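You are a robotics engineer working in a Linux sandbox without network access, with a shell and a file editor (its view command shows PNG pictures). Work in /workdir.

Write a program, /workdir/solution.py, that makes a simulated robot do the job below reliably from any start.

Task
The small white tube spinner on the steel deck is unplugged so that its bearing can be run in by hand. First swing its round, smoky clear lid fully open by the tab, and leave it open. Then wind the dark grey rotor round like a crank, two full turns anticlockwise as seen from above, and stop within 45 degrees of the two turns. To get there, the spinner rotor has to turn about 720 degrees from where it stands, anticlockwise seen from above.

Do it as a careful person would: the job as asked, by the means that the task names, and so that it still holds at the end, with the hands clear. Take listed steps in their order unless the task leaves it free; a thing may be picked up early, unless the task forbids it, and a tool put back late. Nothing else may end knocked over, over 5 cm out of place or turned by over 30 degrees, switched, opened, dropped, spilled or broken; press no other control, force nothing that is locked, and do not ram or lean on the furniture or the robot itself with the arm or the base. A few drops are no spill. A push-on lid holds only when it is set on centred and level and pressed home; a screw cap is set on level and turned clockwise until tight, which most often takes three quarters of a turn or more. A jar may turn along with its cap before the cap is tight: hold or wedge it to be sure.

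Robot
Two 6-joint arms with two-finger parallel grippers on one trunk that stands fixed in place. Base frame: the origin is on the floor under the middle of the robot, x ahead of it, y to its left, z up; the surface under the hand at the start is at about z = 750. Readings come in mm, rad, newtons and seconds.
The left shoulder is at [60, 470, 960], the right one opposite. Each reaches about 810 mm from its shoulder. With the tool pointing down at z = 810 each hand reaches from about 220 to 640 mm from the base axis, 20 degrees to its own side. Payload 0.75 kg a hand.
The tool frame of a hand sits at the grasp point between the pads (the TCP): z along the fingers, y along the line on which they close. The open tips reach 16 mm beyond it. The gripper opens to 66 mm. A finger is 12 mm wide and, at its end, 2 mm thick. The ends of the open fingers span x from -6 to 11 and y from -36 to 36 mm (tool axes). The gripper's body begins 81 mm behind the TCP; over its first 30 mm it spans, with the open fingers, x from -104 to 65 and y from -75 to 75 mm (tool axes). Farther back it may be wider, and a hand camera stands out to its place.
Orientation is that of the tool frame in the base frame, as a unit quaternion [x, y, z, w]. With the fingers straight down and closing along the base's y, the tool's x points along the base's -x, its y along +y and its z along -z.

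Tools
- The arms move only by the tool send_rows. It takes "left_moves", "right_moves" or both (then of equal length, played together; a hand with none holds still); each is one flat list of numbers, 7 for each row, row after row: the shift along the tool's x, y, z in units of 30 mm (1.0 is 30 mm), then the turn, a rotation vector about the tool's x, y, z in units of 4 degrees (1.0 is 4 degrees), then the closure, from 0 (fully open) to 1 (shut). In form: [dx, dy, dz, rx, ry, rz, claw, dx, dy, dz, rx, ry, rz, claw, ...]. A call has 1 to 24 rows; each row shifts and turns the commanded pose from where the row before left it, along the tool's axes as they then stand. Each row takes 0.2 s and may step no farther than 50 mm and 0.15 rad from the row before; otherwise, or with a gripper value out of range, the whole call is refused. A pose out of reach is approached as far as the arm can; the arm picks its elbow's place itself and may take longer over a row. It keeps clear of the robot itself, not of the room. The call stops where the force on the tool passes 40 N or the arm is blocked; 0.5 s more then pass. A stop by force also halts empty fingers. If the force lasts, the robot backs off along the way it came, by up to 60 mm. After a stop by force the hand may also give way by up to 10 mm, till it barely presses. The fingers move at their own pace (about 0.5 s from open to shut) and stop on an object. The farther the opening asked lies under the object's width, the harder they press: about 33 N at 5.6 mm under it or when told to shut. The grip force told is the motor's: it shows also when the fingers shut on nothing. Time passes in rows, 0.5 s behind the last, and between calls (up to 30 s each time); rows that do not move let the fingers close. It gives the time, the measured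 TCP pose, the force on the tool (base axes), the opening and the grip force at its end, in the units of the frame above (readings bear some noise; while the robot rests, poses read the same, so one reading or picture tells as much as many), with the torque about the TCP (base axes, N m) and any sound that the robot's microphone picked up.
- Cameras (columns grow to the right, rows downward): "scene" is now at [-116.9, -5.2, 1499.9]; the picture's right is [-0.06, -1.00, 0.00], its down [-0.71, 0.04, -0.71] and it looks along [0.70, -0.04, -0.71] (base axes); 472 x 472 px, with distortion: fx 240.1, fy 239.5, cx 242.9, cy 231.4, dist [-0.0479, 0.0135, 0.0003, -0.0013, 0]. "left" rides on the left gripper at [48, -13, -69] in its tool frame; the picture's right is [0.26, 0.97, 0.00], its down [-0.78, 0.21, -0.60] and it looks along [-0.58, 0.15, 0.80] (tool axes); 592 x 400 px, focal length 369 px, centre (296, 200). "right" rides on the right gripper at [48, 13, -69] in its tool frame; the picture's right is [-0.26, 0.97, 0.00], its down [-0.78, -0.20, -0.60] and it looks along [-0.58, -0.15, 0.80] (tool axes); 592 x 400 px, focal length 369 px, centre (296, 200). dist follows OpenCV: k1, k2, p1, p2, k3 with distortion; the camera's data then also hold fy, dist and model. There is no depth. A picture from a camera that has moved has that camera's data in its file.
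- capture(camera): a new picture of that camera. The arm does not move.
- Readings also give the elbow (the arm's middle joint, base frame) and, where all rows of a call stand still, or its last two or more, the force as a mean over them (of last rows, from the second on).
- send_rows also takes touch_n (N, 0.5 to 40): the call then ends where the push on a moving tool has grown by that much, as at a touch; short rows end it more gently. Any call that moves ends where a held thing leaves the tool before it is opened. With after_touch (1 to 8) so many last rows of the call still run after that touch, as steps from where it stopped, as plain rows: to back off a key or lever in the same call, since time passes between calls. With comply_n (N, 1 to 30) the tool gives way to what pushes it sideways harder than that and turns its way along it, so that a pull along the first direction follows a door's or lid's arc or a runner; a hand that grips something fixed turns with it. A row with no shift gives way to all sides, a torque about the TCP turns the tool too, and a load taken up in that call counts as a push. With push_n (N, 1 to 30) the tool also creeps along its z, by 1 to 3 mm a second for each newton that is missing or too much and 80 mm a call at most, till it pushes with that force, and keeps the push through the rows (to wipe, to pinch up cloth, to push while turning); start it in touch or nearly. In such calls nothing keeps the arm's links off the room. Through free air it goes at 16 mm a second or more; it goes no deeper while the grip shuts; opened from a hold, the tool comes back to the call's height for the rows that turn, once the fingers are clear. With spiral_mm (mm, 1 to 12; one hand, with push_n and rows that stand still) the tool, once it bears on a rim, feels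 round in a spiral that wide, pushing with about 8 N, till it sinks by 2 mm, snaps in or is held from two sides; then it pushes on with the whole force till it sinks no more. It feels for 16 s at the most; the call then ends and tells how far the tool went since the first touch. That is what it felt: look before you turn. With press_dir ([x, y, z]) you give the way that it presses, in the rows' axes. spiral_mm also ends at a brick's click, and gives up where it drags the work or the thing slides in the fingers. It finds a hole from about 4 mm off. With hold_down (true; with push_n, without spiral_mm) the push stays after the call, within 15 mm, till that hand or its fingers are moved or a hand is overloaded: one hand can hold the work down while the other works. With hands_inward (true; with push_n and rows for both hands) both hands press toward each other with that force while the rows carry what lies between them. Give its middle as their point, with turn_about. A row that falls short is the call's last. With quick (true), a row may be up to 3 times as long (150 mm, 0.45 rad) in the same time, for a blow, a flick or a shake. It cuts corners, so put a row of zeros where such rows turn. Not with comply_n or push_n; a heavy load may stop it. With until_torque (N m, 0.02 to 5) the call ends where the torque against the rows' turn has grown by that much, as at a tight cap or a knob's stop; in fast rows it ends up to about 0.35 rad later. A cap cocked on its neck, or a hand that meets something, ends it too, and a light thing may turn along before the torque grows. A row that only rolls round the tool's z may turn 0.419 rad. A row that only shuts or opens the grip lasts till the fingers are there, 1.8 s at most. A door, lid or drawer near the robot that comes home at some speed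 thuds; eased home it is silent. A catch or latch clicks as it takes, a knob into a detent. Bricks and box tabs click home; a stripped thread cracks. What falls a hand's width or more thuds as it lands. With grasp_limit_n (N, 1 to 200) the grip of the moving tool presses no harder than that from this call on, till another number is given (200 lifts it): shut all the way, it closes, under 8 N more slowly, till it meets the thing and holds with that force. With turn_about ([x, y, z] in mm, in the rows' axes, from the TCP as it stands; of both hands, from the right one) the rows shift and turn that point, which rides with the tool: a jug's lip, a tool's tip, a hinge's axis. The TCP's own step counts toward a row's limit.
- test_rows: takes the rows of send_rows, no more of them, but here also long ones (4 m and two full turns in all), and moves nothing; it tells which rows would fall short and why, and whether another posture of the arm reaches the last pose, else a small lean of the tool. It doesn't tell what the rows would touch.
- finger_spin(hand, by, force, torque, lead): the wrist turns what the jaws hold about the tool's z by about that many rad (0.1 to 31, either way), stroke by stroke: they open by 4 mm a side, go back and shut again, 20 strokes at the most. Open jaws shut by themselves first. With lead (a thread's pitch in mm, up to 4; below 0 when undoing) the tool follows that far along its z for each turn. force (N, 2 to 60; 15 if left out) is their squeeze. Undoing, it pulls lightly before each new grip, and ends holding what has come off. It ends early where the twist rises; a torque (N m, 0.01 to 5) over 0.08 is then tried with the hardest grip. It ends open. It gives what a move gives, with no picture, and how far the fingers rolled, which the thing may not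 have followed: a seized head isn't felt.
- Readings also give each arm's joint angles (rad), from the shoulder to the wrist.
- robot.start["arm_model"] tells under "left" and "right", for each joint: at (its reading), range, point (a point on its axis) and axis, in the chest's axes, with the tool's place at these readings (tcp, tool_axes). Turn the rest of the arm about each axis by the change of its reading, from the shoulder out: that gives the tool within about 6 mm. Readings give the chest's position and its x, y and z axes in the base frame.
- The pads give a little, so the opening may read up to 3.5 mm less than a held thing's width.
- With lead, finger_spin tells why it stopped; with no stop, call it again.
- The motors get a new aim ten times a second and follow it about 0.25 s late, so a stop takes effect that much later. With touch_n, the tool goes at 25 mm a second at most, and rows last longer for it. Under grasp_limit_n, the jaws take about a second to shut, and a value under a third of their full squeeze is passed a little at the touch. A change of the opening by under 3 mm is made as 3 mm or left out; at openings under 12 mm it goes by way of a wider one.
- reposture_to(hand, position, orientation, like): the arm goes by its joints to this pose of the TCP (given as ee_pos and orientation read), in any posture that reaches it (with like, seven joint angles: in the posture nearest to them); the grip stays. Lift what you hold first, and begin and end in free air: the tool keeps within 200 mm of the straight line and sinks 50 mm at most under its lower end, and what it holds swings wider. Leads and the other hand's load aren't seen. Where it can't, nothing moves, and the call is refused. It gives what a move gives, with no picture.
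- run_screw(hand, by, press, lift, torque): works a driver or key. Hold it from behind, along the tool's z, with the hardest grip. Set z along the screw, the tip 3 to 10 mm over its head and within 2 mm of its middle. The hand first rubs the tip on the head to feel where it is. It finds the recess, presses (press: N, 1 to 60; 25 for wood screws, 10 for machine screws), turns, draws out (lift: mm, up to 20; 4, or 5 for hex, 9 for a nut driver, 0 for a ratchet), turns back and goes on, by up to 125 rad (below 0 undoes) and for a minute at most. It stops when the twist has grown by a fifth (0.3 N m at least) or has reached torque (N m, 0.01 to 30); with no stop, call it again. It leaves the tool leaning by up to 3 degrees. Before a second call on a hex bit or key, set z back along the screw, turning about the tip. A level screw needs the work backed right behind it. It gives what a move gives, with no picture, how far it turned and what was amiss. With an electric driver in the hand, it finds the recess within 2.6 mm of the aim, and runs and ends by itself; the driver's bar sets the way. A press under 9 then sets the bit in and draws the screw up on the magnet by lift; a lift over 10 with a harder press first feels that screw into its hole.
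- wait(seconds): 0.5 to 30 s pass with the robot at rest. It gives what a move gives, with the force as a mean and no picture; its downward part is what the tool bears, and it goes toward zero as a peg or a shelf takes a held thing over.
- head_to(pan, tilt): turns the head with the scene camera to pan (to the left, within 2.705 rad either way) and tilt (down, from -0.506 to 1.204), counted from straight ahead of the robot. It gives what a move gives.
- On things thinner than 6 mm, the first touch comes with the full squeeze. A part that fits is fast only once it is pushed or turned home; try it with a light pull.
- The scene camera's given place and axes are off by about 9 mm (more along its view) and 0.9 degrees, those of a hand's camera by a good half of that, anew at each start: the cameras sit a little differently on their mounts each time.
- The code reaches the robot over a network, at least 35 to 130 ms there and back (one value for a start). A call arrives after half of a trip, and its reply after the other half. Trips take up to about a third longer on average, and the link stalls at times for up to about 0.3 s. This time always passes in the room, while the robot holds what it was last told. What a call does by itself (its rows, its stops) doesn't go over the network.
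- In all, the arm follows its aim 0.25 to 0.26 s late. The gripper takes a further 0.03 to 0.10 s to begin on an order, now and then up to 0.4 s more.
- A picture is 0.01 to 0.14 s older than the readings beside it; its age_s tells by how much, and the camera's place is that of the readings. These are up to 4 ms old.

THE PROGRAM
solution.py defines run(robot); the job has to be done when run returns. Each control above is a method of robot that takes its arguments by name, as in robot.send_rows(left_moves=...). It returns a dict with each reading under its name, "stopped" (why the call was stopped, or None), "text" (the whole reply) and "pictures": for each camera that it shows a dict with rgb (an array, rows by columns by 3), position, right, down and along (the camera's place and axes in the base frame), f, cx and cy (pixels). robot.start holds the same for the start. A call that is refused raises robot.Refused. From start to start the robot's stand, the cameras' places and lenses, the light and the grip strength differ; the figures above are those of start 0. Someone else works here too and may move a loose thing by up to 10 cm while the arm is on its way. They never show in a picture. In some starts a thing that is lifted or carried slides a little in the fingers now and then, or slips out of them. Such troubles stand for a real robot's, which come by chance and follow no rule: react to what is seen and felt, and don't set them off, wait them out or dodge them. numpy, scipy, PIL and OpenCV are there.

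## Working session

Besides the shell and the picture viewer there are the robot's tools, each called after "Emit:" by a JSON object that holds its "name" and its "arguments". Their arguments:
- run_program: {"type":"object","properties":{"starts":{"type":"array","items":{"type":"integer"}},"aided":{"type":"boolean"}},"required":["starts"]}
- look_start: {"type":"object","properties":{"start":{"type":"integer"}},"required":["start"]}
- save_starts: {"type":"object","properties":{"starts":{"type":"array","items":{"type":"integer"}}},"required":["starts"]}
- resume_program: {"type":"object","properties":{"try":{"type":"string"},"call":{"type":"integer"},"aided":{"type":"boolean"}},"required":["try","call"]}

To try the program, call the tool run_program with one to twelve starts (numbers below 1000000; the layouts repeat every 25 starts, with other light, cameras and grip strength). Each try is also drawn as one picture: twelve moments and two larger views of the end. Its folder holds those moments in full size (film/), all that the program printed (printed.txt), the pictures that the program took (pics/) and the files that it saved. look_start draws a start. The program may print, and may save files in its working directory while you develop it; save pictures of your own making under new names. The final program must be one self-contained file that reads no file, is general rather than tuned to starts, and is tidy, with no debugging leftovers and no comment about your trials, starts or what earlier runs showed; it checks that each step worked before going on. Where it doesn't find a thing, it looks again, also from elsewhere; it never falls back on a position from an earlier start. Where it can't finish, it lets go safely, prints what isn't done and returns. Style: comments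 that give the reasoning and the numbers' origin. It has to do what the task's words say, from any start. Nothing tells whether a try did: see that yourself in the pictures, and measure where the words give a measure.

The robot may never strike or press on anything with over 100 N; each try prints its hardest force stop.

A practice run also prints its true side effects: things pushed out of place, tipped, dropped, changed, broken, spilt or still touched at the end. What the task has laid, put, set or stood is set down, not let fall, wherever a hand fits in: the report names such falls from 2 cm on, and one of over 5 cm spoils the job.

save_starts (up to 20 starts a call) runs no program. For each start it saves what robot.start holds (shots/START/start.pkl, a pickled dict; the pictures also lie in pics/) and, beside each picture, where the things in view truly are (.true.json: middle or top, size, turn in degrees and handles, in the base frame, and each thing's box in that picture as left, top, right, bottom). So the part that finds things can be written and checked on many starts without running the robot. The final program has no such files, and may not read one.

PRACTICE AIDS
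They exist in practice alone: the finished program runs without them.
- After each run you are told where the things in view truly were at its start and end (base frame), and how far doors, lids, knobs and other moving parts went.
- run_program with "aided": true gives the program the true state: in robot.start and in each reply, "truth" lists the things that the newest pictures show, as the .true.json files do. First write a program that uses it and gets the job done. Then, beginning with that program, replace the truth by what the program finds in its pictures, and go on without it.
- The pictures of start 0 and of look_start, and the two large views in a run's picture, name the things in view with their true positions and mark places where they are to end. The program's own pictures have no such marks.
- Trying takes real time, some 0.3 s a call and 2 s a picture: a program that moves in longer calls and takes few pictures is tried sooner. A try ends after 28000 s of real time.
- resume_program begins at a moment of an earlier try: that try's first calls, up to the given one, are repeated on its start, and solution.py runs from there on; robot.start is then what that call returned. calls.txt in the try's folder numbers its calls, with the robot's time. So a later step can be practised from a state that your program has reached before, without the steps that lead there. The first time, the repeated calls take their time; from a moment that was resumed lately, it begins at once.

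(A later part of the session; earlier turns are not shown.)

View /workdir/all_hand.png

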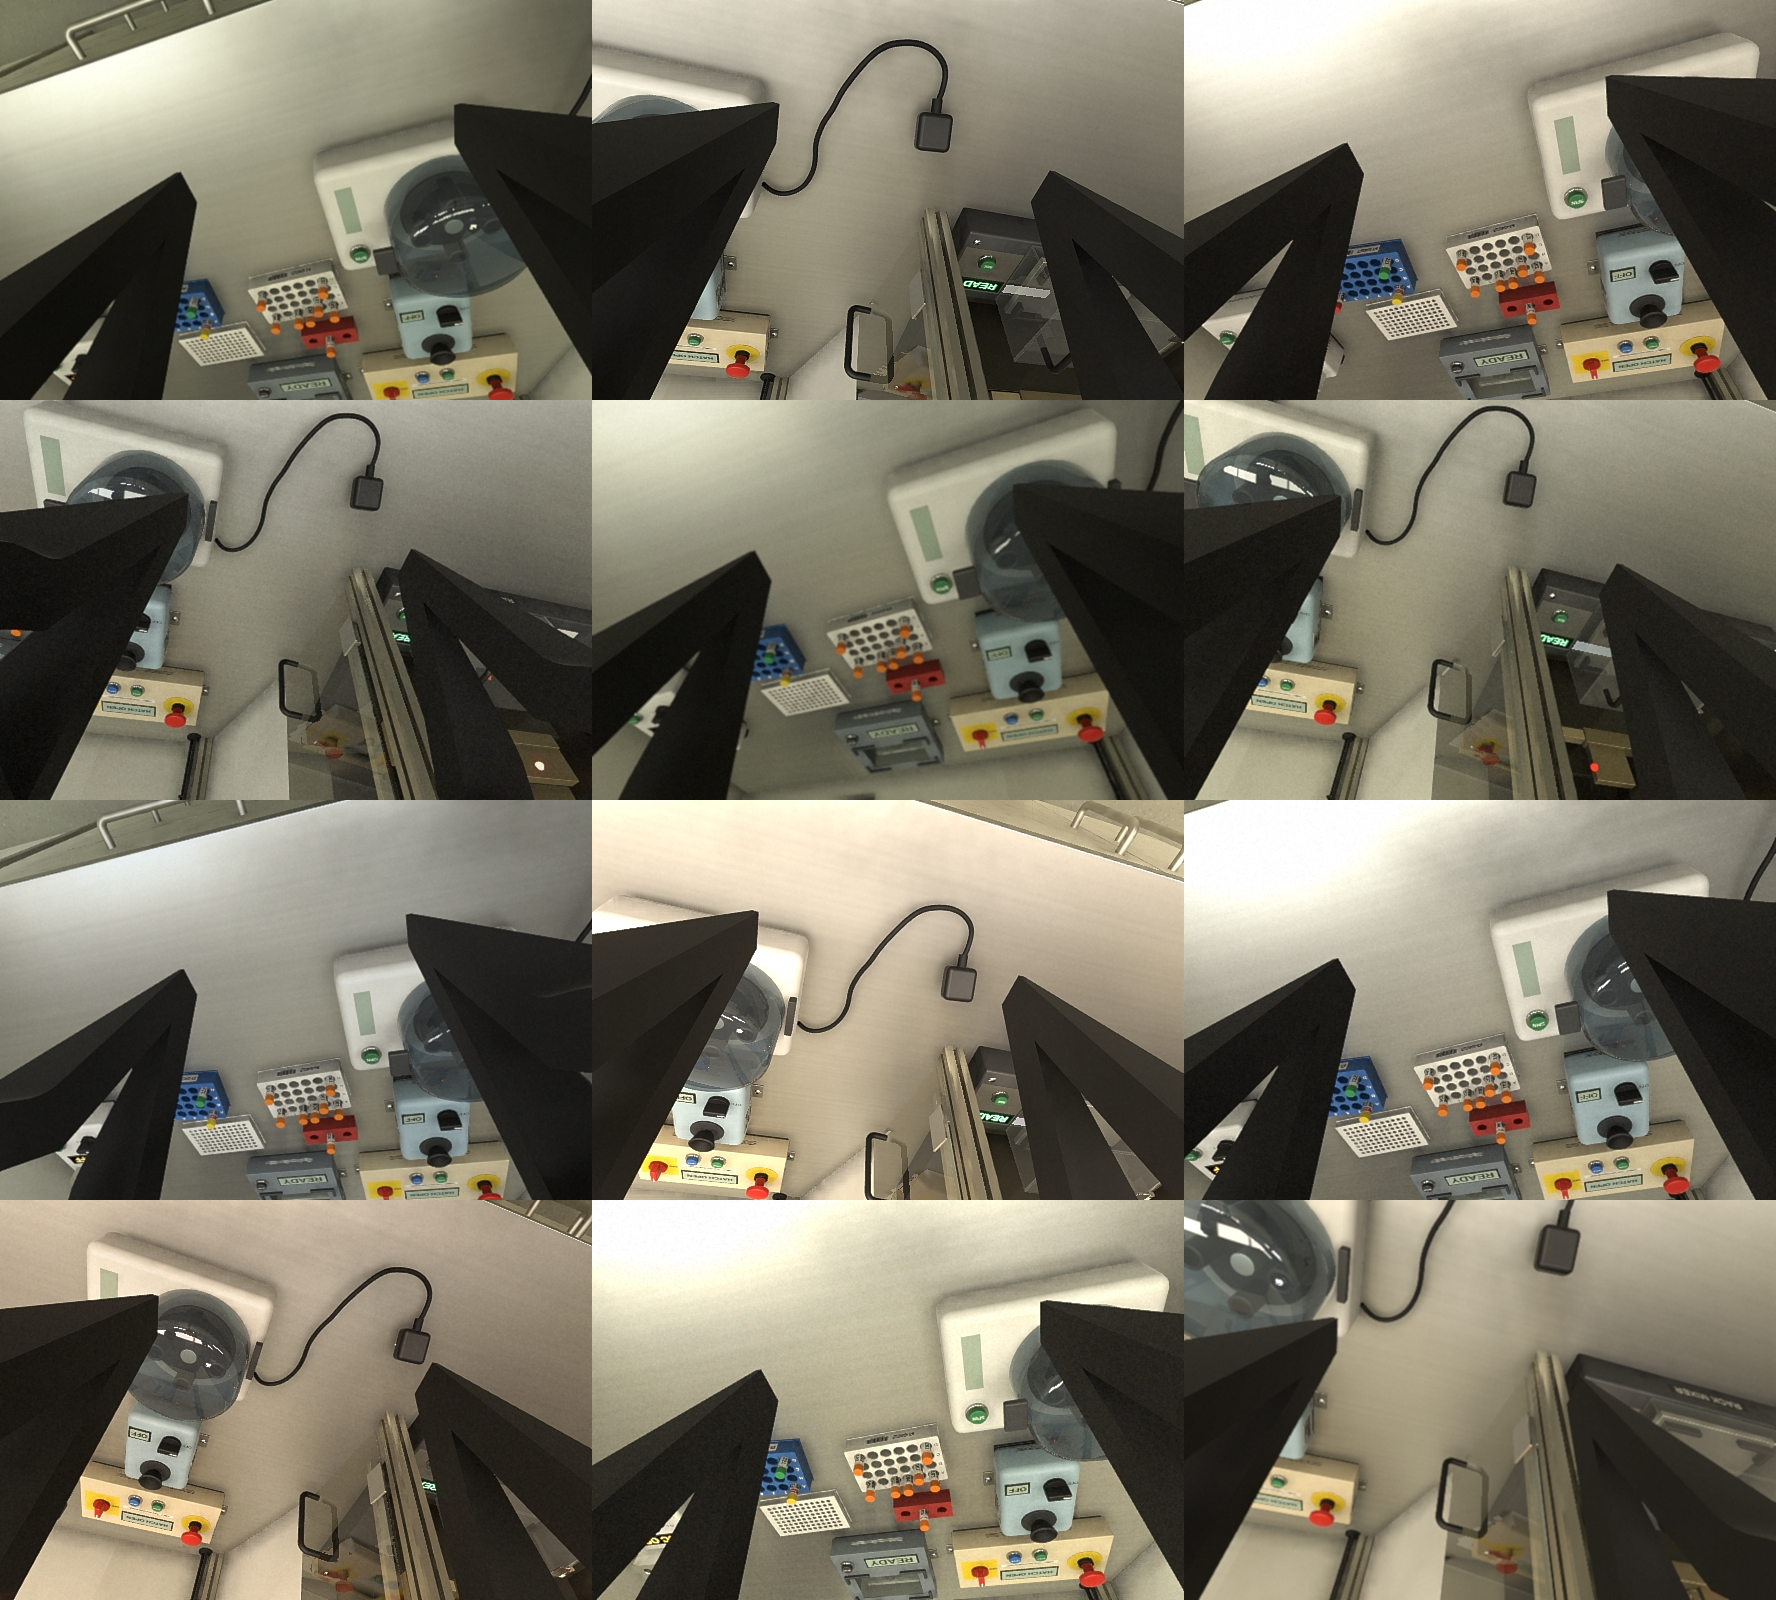

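View /workdir/z.png

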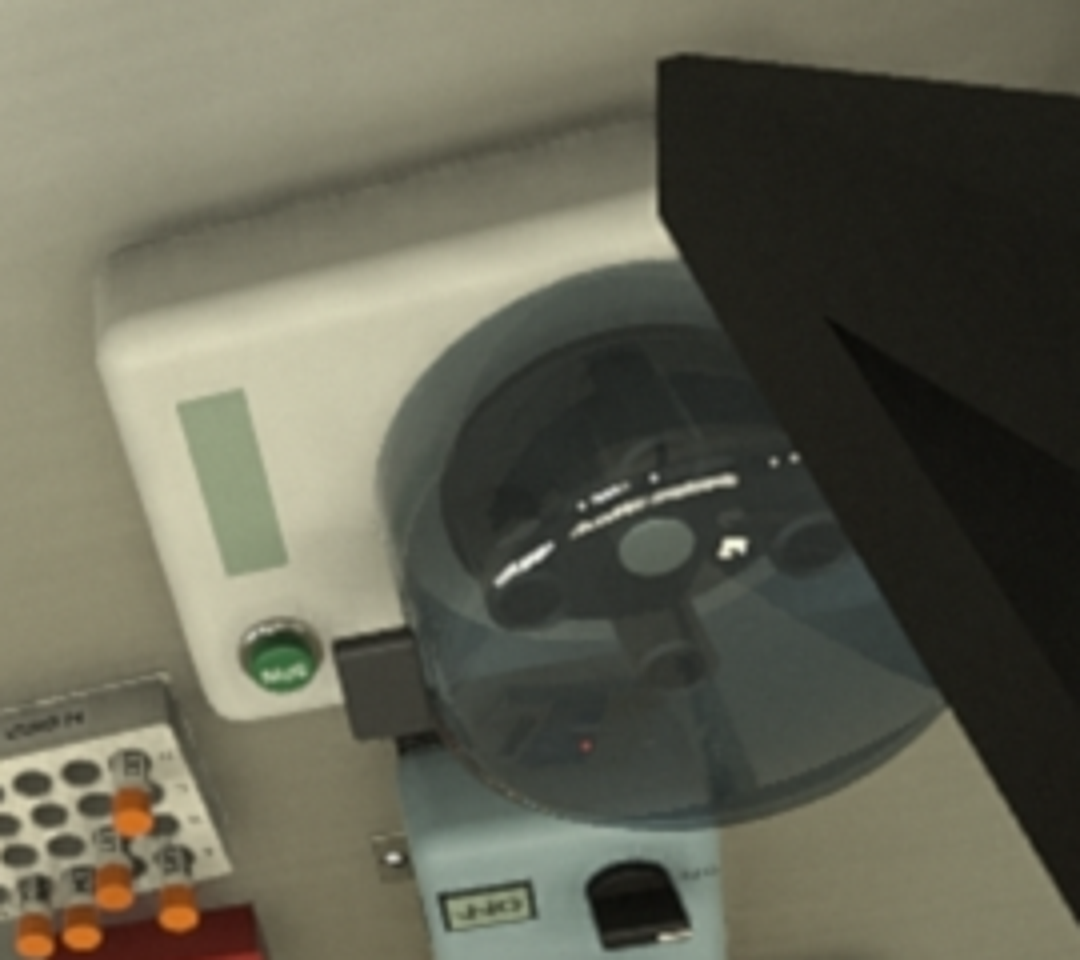

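```bash
mkdir -p /workdir/dev; cd /workdir; cat > dev/lib.py <<'EOF'
import numpy as np, pickle
from scipy.spatial.transform import Rotation as Rot

DOWN = np.array([[-1.,0,0],[0,1,0],[0,0,-1]])
def rot(axis, deg):
    a=np.array(axis,float); return Rot.from_rotvec(a/np.linalg.norm(a)*np.radians(deg)).as_matrix()
LOG=[]
class Arm:
    def __init__(s, robot, side):
        s.robot=robot; s.side=side; s.last=robot.start
        s.p,s.R=s.read(); s.claw=0.
    def read(s, r=None):
        r=r or s.last
        return np.array(r[s.side+'_ee_pos'],float), Rot.from_quat(r[s.side+'_orientation']).as_matrix()
    def rows(s, poses):
        out=[];p,R=s.p,s.R
        for (q,Q,c) in poses:
            out.append(list(R.T@(q-p)/30)+list(np.degrees(Rot.from_matrix(R.T@Q).as_rotvec())/4)+[c]); p,R=q,Q
        return out
    def path(s, poses, **kw):
        for i in range(0,len(poses),24):
            ch=poses[i:i+24]
            flat=[float(v) for r in s.rows(ch) for v in r]
            s.last=s.robot.send_rows(**{s.side+'_moves':flat},**kw)
            s.p,s.R,s.claw=ch[-1]
            s.report()
            if s.last['stopped']:
                print('STOPPED',s.last['stopped']); s.p,s.R=s.read(); break
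        return s.last
    def report(s):
        p,R=s.read(); r=s.last
        print(f"t={r['t']:.1f} cmd",s.p.round(1),'err',(p-s.p).round(1),'rot',np.degrees(Rot.from_matrix(R@s.R.T).as_rotvec()).round(1),'F',r[s.side+'_wrist_force'],'T',r[s.side+'_torque'],'gap',r[s.side+'_finger_gap'],r[s.side+'_grasp_force'],'q',r[s.side+'_joint angles'], list(r.get('pictures',{})))
    def line(s,p=None,R=None,claw=None,step=30,turn=6):
        p=s.p if p is None else np.array(p,float); R=s.R if R is None else R; claw=s.claw if claw is None else claw
        rv=Rot.from_matrix(R@s.R.T).as_rotvec()
        n=int(max(1,np.ceil(np.linalg.norm(p-s.p)/step),np.ceil(np.degrees(np.linalg.norm(rv))/turn)))
        return [(s.p+(p-s.p)*k/n, Rot.from_rotvec(rv*k/n).as_matrix()@s.R, claw) for k in range(1,n+1)]
    def go(s,p=None,R=None,claw=None,step=30,turn=6,**kw):
        return s.path(s.line(p,R,claw,step,turn),**kw)
def snap(robot,cam,tag):
    r=robot.capture(camera=cam)
    LOG.append((tag,r)); return r
def dump(name='log.pkl'):
    pickle.dump(LOG,open(name,'wb'))
def truth(r):
    t=r['truth']
    if isinstance(t,dict): t=t.get('things',t)
    return {x['name']:x for x in t}
EOF
cat > dev/e1.py <<'EOF'
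def run(robot):
    print(str(robot.start['truth'])[:300])
    T=truth(robot.start); C=np.array(T['spinner rotor']['pivot'])
    a=Arm(robot,'right'); l=Arm(robot,'left')
    l.go(l.p+[-40,150,30])
    print(l.last['text'])
    robot.head_to(pan=0,tilt=0.85)
    snap(robot,'scene','s0')
    a.go(C+[-110,-20,180],DOWN); print(a.last['text'])
    r=snap(robot,'right','a'); print(r['text'])
    a.go(C+[-80,-40,130],DOWN); snap(robot,'right','b')
    a.go(C+[0,-10,190],rot([0,1,0],30)@DOWN); snap(robot,'right','c')
    a.go(C+[0,-10,130],rot([0,1,0],30)@DOWN); snap(robot,'right','d')
    a.go(C+[-60,-140,150],rot([0,0,1],60)@DOWN); 
    a.go(C+[0,-140,120],rot([0,0,1],90)@DOWN); snap(robot,'right','e')
    a.go(C+[0,-130,90],rot([1,0,0],30)@rot([0,0,1],90)@DOWN); snap(robot,'right','f')
    a.go(C+[-100,-130,150],DOWN)
    a.go(C+[-110,-70,70],rot([0,1,0],-35)@DOWN); snap(robot,'right','g')
    a.go(claw=1); snap(robot,'right','h');snap(robot,'scene','s1')
    dump()
EOF
cat dev/lib.py dev/e1.py > solution.py
```

```text
(no output)
```

Emit:
{"name": "run_program", "arguments": {"starts": [2], "aided": true}}

```text
start 2: the program ran to its end; ended at 21 s after 22 calls; force stops 0; side effects: none; picture: runs/003_start2/film.png
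truly, at the start (base frame, mm): spinner lid middle [450.0, 47.0, 861.0], turned to -0.0 degrees (shut 0.0, open 105.0); spinner rotor middle [450.0, 50.0, 825.0], turned to 0.0 degrees (shut 0.0, open 360.0); spin button middle [490.0, -48.0, 819.0], slid to -0.0 (shut 0.0, open 3.0); tube spinner middle [450.0, 25.0, 781.0], turned -90.0 degrees; tube cap middle [566.0, -112.0, 797.0], turned -112.0 degrees; tube spinner plug middle [390.0, 300.0, 769.0], turned -84.0 degrees; tube spinner cord middle [400.0, 210.0, 764.0]; sample tube middle [566.0, -112.0, 775.0], turned -112.0 degrees; tube cap middle [570.0, -201.0, 797.0], turned -75.0 degrees; tube cap middle [603.0, -128.0, 797.0], turned -90.0 degrees; tube cap middle [620.0, -109.0, 797.0], turned -88.0 degrees; vortexer mode dial middle [632.0, 42.0, 817.0], turned to 0.0 degrees (shut 0.0, open 90.0); sample tube middle [570.0, -201.0, 775.0], turned -75.0 degrees; sample tube middle [603.0, -128.0, 775.0], turned -90.0 degrees; tube cap middle [621.0, -145.0, 797.0], turned -101.0 degrees; tube cap middle [622.0, -163.0, 797.0], turned -64.0 degrees
truly, at the end (base frame, mm): spinner lid middle [450.0, 47.0, 861.0], turned to -0.0 degrees (shut 0.0, open 105.0); spinner rotor middle [450.0, 50.0, 825.0], turned to -0.0 degrees (shut 0.0, open 360.0); tube spinner middle [450.0, 25.0, 781.0], turned -90.0 degrees; tube spinner cord middle [400.0, 210.0, 764.0]; tube cap middle [603.0, -128.0, 797.0], turned -90.0 degrees; tube cap middle [570.0, -201.0, 797.0], turned -75.0 degrees; sample tube middle [603.0, -128.0, 775.0], turned -90.0 degrees; sample tube middle [570.0, -201.0, 775.0], turned -75.0 degrees; tube rack middle [595.0, -155.0, 763.0], turned -87.0 degrees; tube cap middle [621.0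, -145.0, 797.0], turned -101.0 degrees; sample tube middle [621.0, -145.0, 775.0], turned -101.0 degrees; vortexer mode dial middle [632.0, 42.0, 817.0], turned to 0.0 degrees (shut 0.0, open 90.0); tube cap middle [622.0, -163.0, 797.0], turned -64.0 degrees; sample tube middle [622.0, -163.0, 775.0], turned -64.0 degrees; tube cap middle [624.0, -199.0, 797.0], turned -77.0 degrees; sample tube middle [624.0, -199.0, 775.0], turned -77.0 degrees
truly, parts that move: spinner lid turns from 0 (shut) to 105 (open) degrees: -0 at the start, -0 to -0 on the way, -0 at the end; spinner rotor turns from 0 (shut) to 360 (open) degrees: 0 at the start, 0 to 0 on the way, -0 at the end; spin button slides from 0 (shut) to 3 (open) mm: -0 at the start, -0 to -0 on the way, -0 at the end; vortexer mode dial turns from 0 (shut) to 90 (open) degrees: 0 at the start, 0 to 0 on the way, 0 at the end; vortexer cup slides from 0 (shut) to 3 (open) mm: -0 at the start, -0 to -0 on the way, -0 at the end; fetch button slides from 0 (shut) to 3 (open) mm: -0 at the start, -0 to -0 on the way, -0 at the end; store button slides from 0 (shut) to 3 (open) mm: -0 at the start, -0 to -0 on the way, -0 at the end
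left_wrist_force: [8.6, -6.5, 7.8]
left_torque: [-0.17, -0.38, 0.09]
left_finger_gap: 66.0
left_grasp_force: 0.2
left_joint angles: [0.529, -0.372, 0.0, 1.524, 0.005, 1.998, 0.529]
left_elbow: [13.9, 497.0, 1261.0]
right_ee_pos: [327.1, 12.2, 1012.6]
right_orientation: [0.0, 1.0, 0.003, -0.001]
right_wrist_force: [-4.2, -6.2, 1.1]
right_torque: [0.29, -0.22, -0.03]
right_finger_gap: 66.0
right_grasp_force: 0.0
right_joint angles: [1.065, 0.925, 0.0, 0.236, 0.003, 1.977, 1.065]
right_elbow: [194.1, -229.2, 1092.8]
right hand out of reach, approached as far as the arm can: row 4 (row 4: the arm is stretched; short by 26.0 mm and 0.0 rad)
right joints allow a turn about the tool's z of: [1.92, -4.014]
chest position: [-0.0, 0.0, 960.2]
chest axes: [[1.0, 0.0, 0.0], [0.0, 1.0, 0.0], [0.0, 0.0, 1.0]]
head pan, tilt: [0.002, 0.848]
taken
t=5.9 cmd [370.  10. 942.] err [-12.8 -15.8  -0.1] rot [-1.7  1.3 -0. ] F [18.2, 30.1, 4.1] T [-0.3, 0.11, -0.05] gap 66.0 0.2 q [1.0, 0.815, 0.0, 0.693, 0.003, 1.67, 1.0] []
t=6.7 cmd [ 450.   40. 1002.] err [-82.2 -41.9 -31.8] rot [  0.2 -26.2  -0.2] F [-11.8, -16.5, -5.2] T [0.06, -0.19, -0.08] gap 66.0 0.0 q [0.969, 0.953, 0.0, 0.335, 0.059, 1.888, 0.988] []
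t=7.8 cmd [450.  40. 942.] err [-56.8 -41.8 -23.3] rot [  0.6 -26.1  -0. ] F [3.0, 3.8, 4.8] T [-0.23, 0.28, -0.04] gap 66.0 0.0 q [0.932, 0.998, 0.0, 0.419, 0.061, 1.756, 0.939] []
t=10.8 cmd [390. -90. 962.] err [-56.4 -43.4 -65. ] rot [ -0.9 -25.1  -0.4] F [7.3, 13.6, -3.3] T [-0.2, 0.13, -0.22] gap 66.0 0.0 q [1.063, 0.257, 0.0, 1.866, -0.513, 0.88, 0.326] []
t=12.6 cmd [450. -90. 932.] err [-52.9 -45.4 -26.3] rot [  0.2 -26.   -0.5] F [-8.7, -10.4, 1.3] T [-0.23, 0.08, -0.11] gap 66.0 0.1 q [0.93, 0.325, 0.0, 1.733, -0.482, 0.86, -0.358] []
t=14.4 cmd [450. -80. 902.] err [-37.5 -41.9 -28.3] rot [  0.2 -25.5   0.5] F [6.7, 5.9, 0.1] T [-0.08, 0.27, 0.16] gap 66.0 0.1 q [0.724, 0.307, 0.0, 1.983, 0.625, 0.232, -1.543] []
t=18.2 cmd [350. -80. 962.] err [-52.4 -44.1 -73.5] rot [  0.3 -26.1   0.2] F [-4.4, -12.9, 0.7] T [0.25, -0.11, 0.23] gap 66.0 0.0 q [1.161, 0.236, 0.0, 1.936, -0.562, 0.852, 1.504] []
t=20.0 cmd [340. -20. 882.] err [-16.4 -44.6 -68.3] rot [  0.3 -25.5  -0.3] F [-2.0, -12.2, 6.1] T [0.09, 0.34, 0.12] gap 66.0 0.1 q [1.353, 0.689, 0.0, 1.817, -1.407, 1.037, 2.41] []
t=21.2 cmd [340. -20. 882.] err [-15.8 -42.6 -67.8] rot [  0.5 -26.1   0. ] F [-1.8, -2.6, 4.0] T [-0.17, -0.16, -0.28] gap 0.0 26.1 q [1.354, 0.695, 0.0, 1.81, -1.417, 1.044, 2.414] []
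```

```bash
cd /workdir; ls runs runs/003_start2 runs/003_start2/pics; head -c 3500 runs/003_start2/printed.txt; cat runs/003_start2/calls.txt
```

```text
runs:
003_start2

runs/003_start2:
calls.txt
film
film.png
log.pkl
pics
printed.txt
solution.py

runs/003_start2/pics:
000_left.json
000_left.png
000_right.json
000_right.png
000_scene.json
000_scene.png
003_scene.json
003_scene.png
005_right.json
005_right.png
007_right.json
007_right.png
009_right.json
009_right.png
011_right.json
011_right.png
015_right.json
015_right.png
017_right.json
017_right.png
021_right.json
021_right.png
023_right.json
023_right.png
024_scene.json
024_scene.png
[{'name': 'spinner lid', 'centre': [450.0, 47.0, 861.0], 'handles': [[450.0, -24.0, 872.0]], 'moves': 'turns', 'axis': [-1.0, 0.0, 0.0], 'pivot': [450.0, 118.0, 816.0], 'now': -0.0, 'shut_open': [0.0, 105.0]}, {'name': 'spinner rotor', 'centre': [450.0, 50.0, 825.0], 'moves': 'turns', 'axis': [0.0, 
t=1.8 cmd [ 245.6  359.7 1186.9] err [ 3.3 -1.7 -3. ] rot [-0.3  0.   0. ] F [9.6, -7.2, 9.8] T [-0.16, -0.43, 0.09] gap 66.0 0.0 q [0.532, -0.37, 0.0, 1.52, 0.003, 1.997, 0.531] []
t: 1.8
left_ee_pos: [248.9, 358.0, 1183.9]
left_orientation: [0.001, 1.0, 0.0, -0.003]
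left_wrist_force: [9.6, -7.2, 9.8]
left_torque: [-0.16, -0.43, 0.09]
left_finger_gap: 66.0
left_grasp_force: 0.0
left_joint angles: [0.532, -0.37, 0.0, 1.52, 0.003, 1.997, 0.531]
left_elbow: [13.9, 497.0, 1261.0]
right_ee_pos: [285.9, -45.8, 1062.9]
right_orientation: [-0.001, 1.0, -0.005, -0.004]
right_wrist_force: [2.5, 5.1, 3.2]
right_torque: [-0.1, 0.04, 0.03]
right_finger_gap: 66.0
right_grasp_force: 0.0
right_joint angles: [1.08, 0.475, 0.0, 0.885, 0.003, 1.796, 1.079]
right_elbow: [150.0, -302.1, 1200.1]
left joints allow a turn about the tool's z of: [3.491, -2.443]
chest position: [-0.0, 0.0, 960.2]
chest axes: [[1.0, 0.0, 0.0], [0.0, 1.0, 0.0], [0.0, 0.0, 1.0]]
head pan, tilt: [0.265, 0.848]
t=4.7 cmd [340.  30. 992.] err [-12.9 -17.8  20.6] rot [ 0.3  0.1 -0. ] F [-4.2, -6.2, 1.1] T [0.29, -0.22, -0.03] gap 66.0 0.0 q [1.065, 0.925, 0.0, 0.236, 0.003, 1.977, 1.065] []
t: 4.7
left_ee_pos: [248.5, 358.9, 1183.4]
left_orientation: [0.0, 1.0, 0.0, -0.004]
left_wrist_force: [8.6, -6.5, 7.8]
left_torque: [-0.17, -0.38, 0.09]
left_finger_gap: 66.0
left_grasp_force: 0.2
left_joint angles: [0.529, -0.372, 0.0, 1.524, 0.005, 1.998, 0.529]
left_elbow: [13.9, 497.0, 1261.0]
right_ee_pos: [327.1, 12.2, 1012.6]
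right_orientation: [0.0, 1.0, 0.003, -0.001]
right_wrist_force: [-4.2, -6.2, 1.1]
right_torque: [0.29, -0.22, -0.03]
right_finger_gap: 66.0
right_grasp_force: 0.0
right_joint angles: [1.065, 0.925, 0.0, 0.236, 0.003, 1.977, 1.065]
right_elbow: [194.1, -229.2, 1092.8]
right hand out of reach, approached as far as the arm can: row 4 (row 4: the arm is stretched; short by 26.0 mm and 0.0 rad)
right joints allow a turn about the tool's z of: [1.92, -4.014]
chest position: [-0.0, 0.0, 960.2]
chest axes: [[1.0, 0.0, 0.0], [0.0, 1.0, 0.0], [0.0, 0.0, 1.0]]
head pan, tilt: [0.002, 0.848]
taken
t=5.9 cmd [370.  10. 942.] err [-12.8 -15.8  -0.1] rot [-1.7  1.3 -0. ] F [18.2, 30.1, 4.1] T [-0.3, 0.11, -0.05] gap 66.0 0.2 q [1.0, 0.815, 0.0, 0.693, 0.003, 1.67, 1.0] []
t=6.7 cmd [ 450.   40. 1002.] err [-82.2 -41.9 -31.8] rot [  0.2 -26.2  -0.2] F [-11.8, -16.5, -5.2] T [0.06, -0.19, -0.08] gap 66.0 0.0 q [0.969, 0.953, 0.0, 0.335, 0.059, 1.888, 0.988] []
t=7.8 cmd [450.  40. 942.] err [-56.8 -41.8 -23.3] rot [  0.6 -26.1  -0. ] F [3.0, 3.8, 4.8] T [-0.23, 0.28, -0.04] gap 66.0 0.0 q [0.932, 0.998, 0.0, 0.419, 0.061, 1.756, 0.939] []
t=10.8 cmd [390. -90. 962.] err [-56.4 -43.4 -65. ] rot [ -0.9 -25.1  -0.4] F [7.3, 13.6, -3.3] T [-0.2, 0.13, -0.22] gap 66.0 0.0 q [1.063, 0.257, 0.0, 1.866, -0.513, 0.88, 0.326] []
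t=12.6 cmd [450. -90. 932.] err [-52.9 -45.4 -26.3] rot [  0.2 -26.   -0.5] F [-8.7, -10.4, 1.3] T [-0.23, 0.08, -0.11] gap 66.0 0.1 q [0.93, 0.325, 0.0, 1.733, -0.482, 0.86, -0.358] []
t=14.4 cmd [450. -80. 902.] err [-37.5 -41.9 -28.3] rot [  0.2 -25.5   0.5] F [6.7, 5.9, 0.1] T [-0.08, 0.27, 0.16] gap 66.0 0.1 q [0.724, 0.307, 0.0, 1.983, 0.625, 0.232, -1.543] []
t=18.2 cm1 1.8 s send_rows
2 3.0 s head_to
3 3.1 s capture
4 4.7 s send_rows
5 4.7 s capture
6 5.9 s send_rows
7 6.0 s capture
8 6.7 s send_rows
9 6.8 s capture
10 7.8 s send_rows
11 7.8 s capture
12 10.8 s send_rows
13 12.6 s send_rows
14 12.7 s capture
15 14.4 s send_rows
16 14.4 s capture
17 18.2 s send_rows
18 20.0 s send_rows
19 20.1 s capture
20 21.2 s send_rows
21 21.3 s capture
22 21.4 s capture
```

View /workdir/runs/003_start2/film.png

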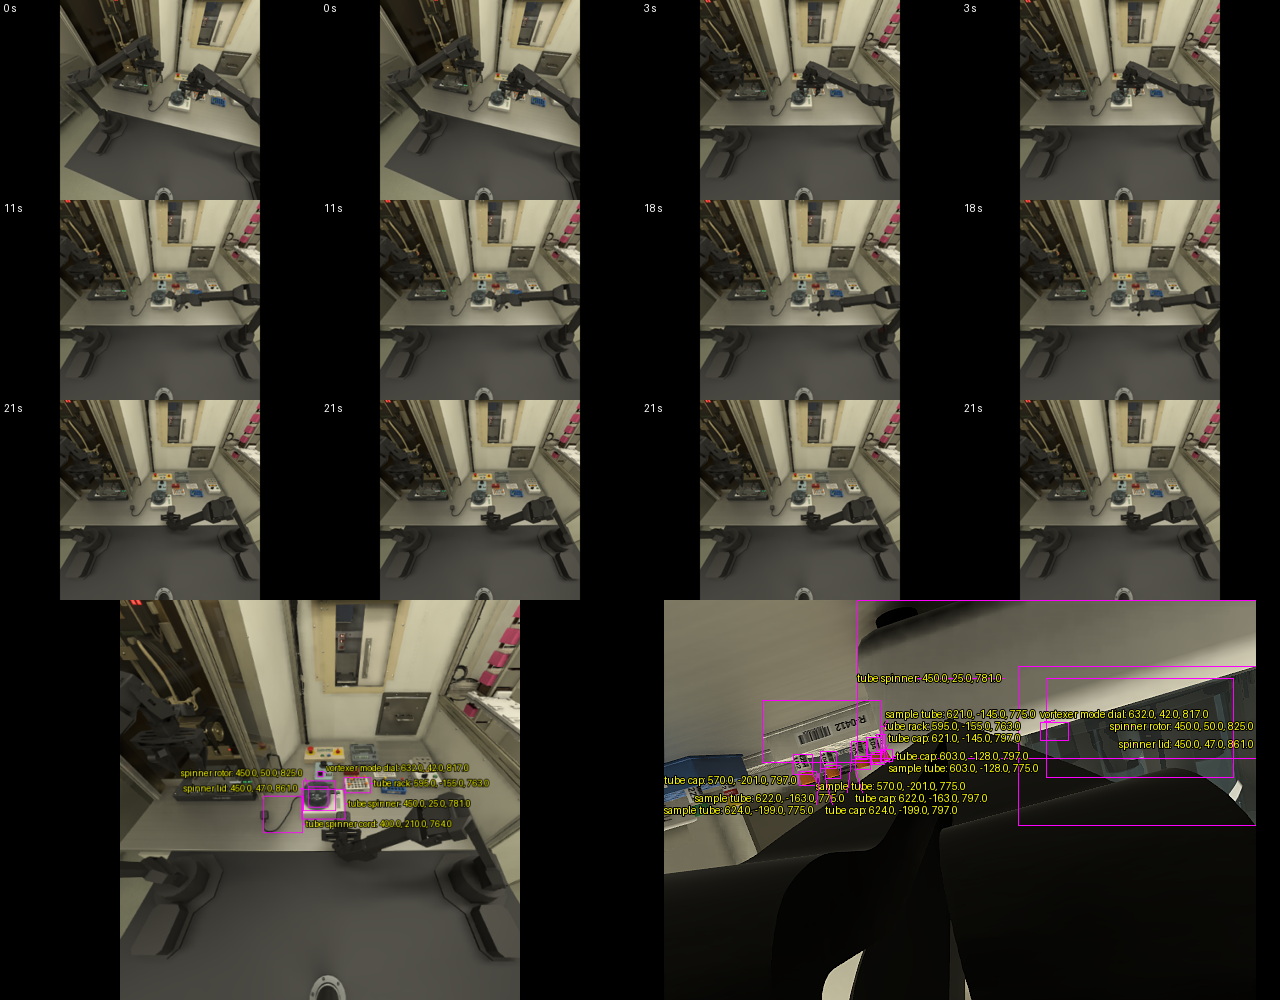

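```bash
cd /workdir; cat > dev/mont.py <<'EOF'
import sys,glob
from PIL import Image, ImageDraw
def mont(files,out,cols=3,scale=1.0):
    ims=[Image.open(f).convert('RGB') for f in files]
    w=int(max(i.width for i in ims)*scale);h=int(max(i.height for i in ims)*scale)
    W=Image.new('RGB',(cols*w,((len(ims)+cols-1)//cols)*h))
    for k,(i,f) in enumerate(zip(ims,files)):
        i=i.resize((int(i.width*scale),int(i.height*scale)),Image.BICUBIC)
        ImageDraw.Draw(i).text((3,3),'/'.join(f.split('/')[-3::2]),fill=(255,0,0))
        W.paste(i,((k%cols)*w,(k//cols)*h))
    W.save(out)
if __name__=='__main__':
    mont(sys.argv[4:],sys.argv[1],int(sys.argv[2]),float(sys.argv[3]))
EOF
python3 dev/mont.py z.png 3 1 runs/003_start2/pics/0{05,07,09,11,15,17}_right.png
```

```text
(no output)
```

View /workdir/z.png

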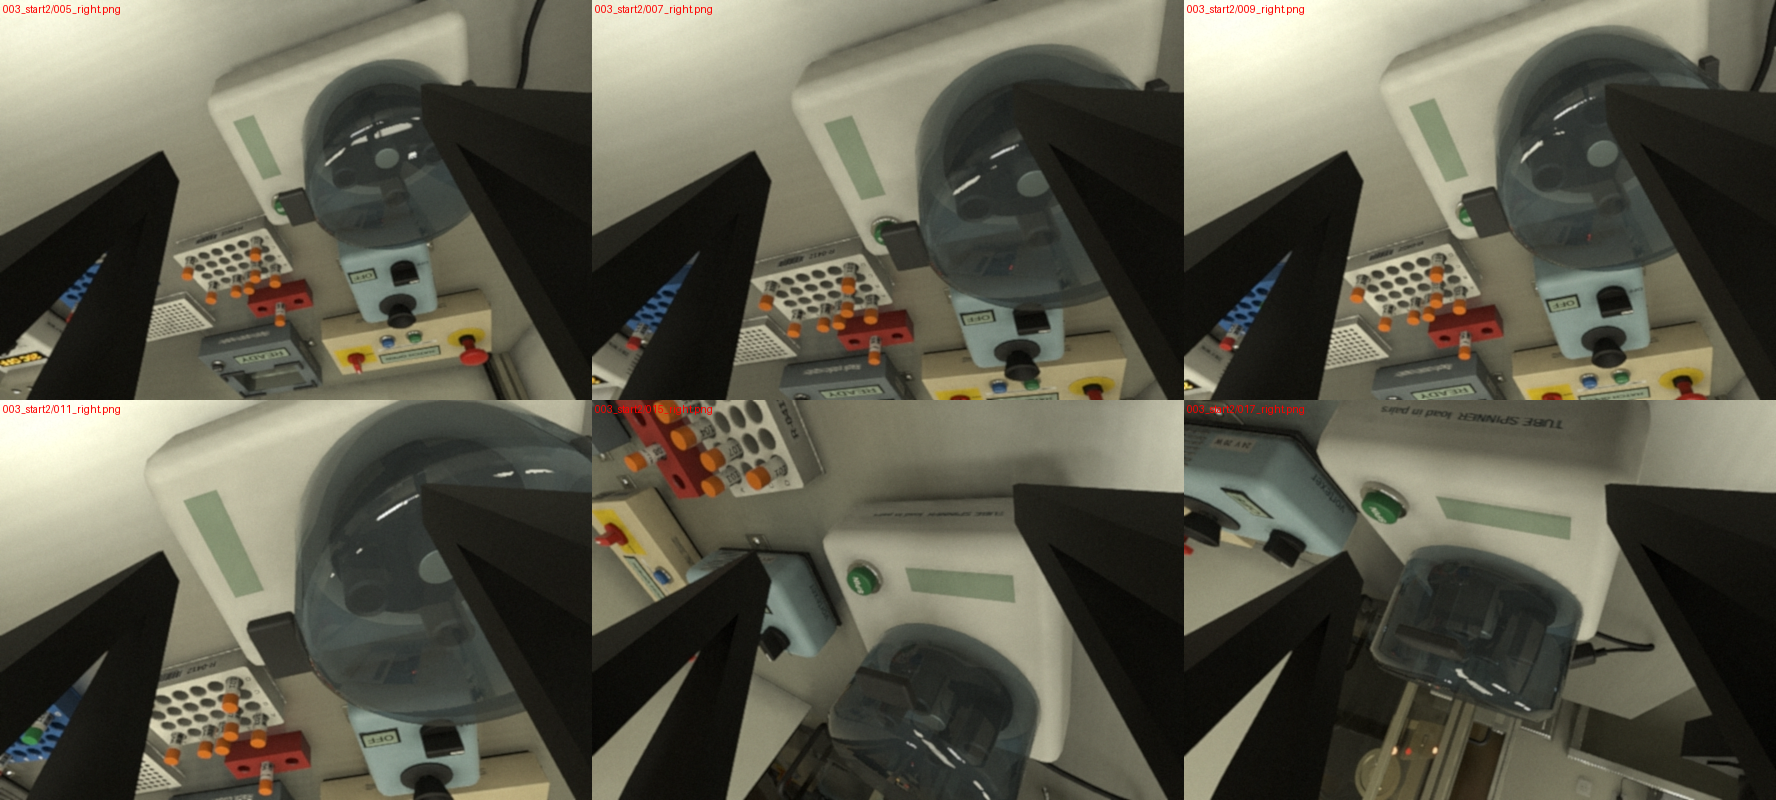

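```bash
cd /workdir; python3 -c "
from PIL import Image
import numpy as np
def z(f,box,s,g=0.6):
    im=Image.open(f).crop(box); im=im.resize((im.width*s,im.height*s),Image.BICUBIC)
    a=(np.asarray(im)/255.)**g*255
    return Image.fromarray(a.astype('uint8'))
W=Image.new('RGB',(1800,1500))
W.paste(z('runs/003_start2/pics/015_right.png',(200,190,500,400),3),(0,0))
W.paste(z('runs/003_start2/pics/017_right.png',(150,120,450,340),3),(900,0))
W.paste(z('runs/003_start2/pics/011_right.png',(230,30,530,320),3),(0,640))
W.paste(z('runs/003_start2/pics/009_right.png',(260,10,560,290),3),(900,640))
W.save('z.png')
"
```

```text
(no output)
```

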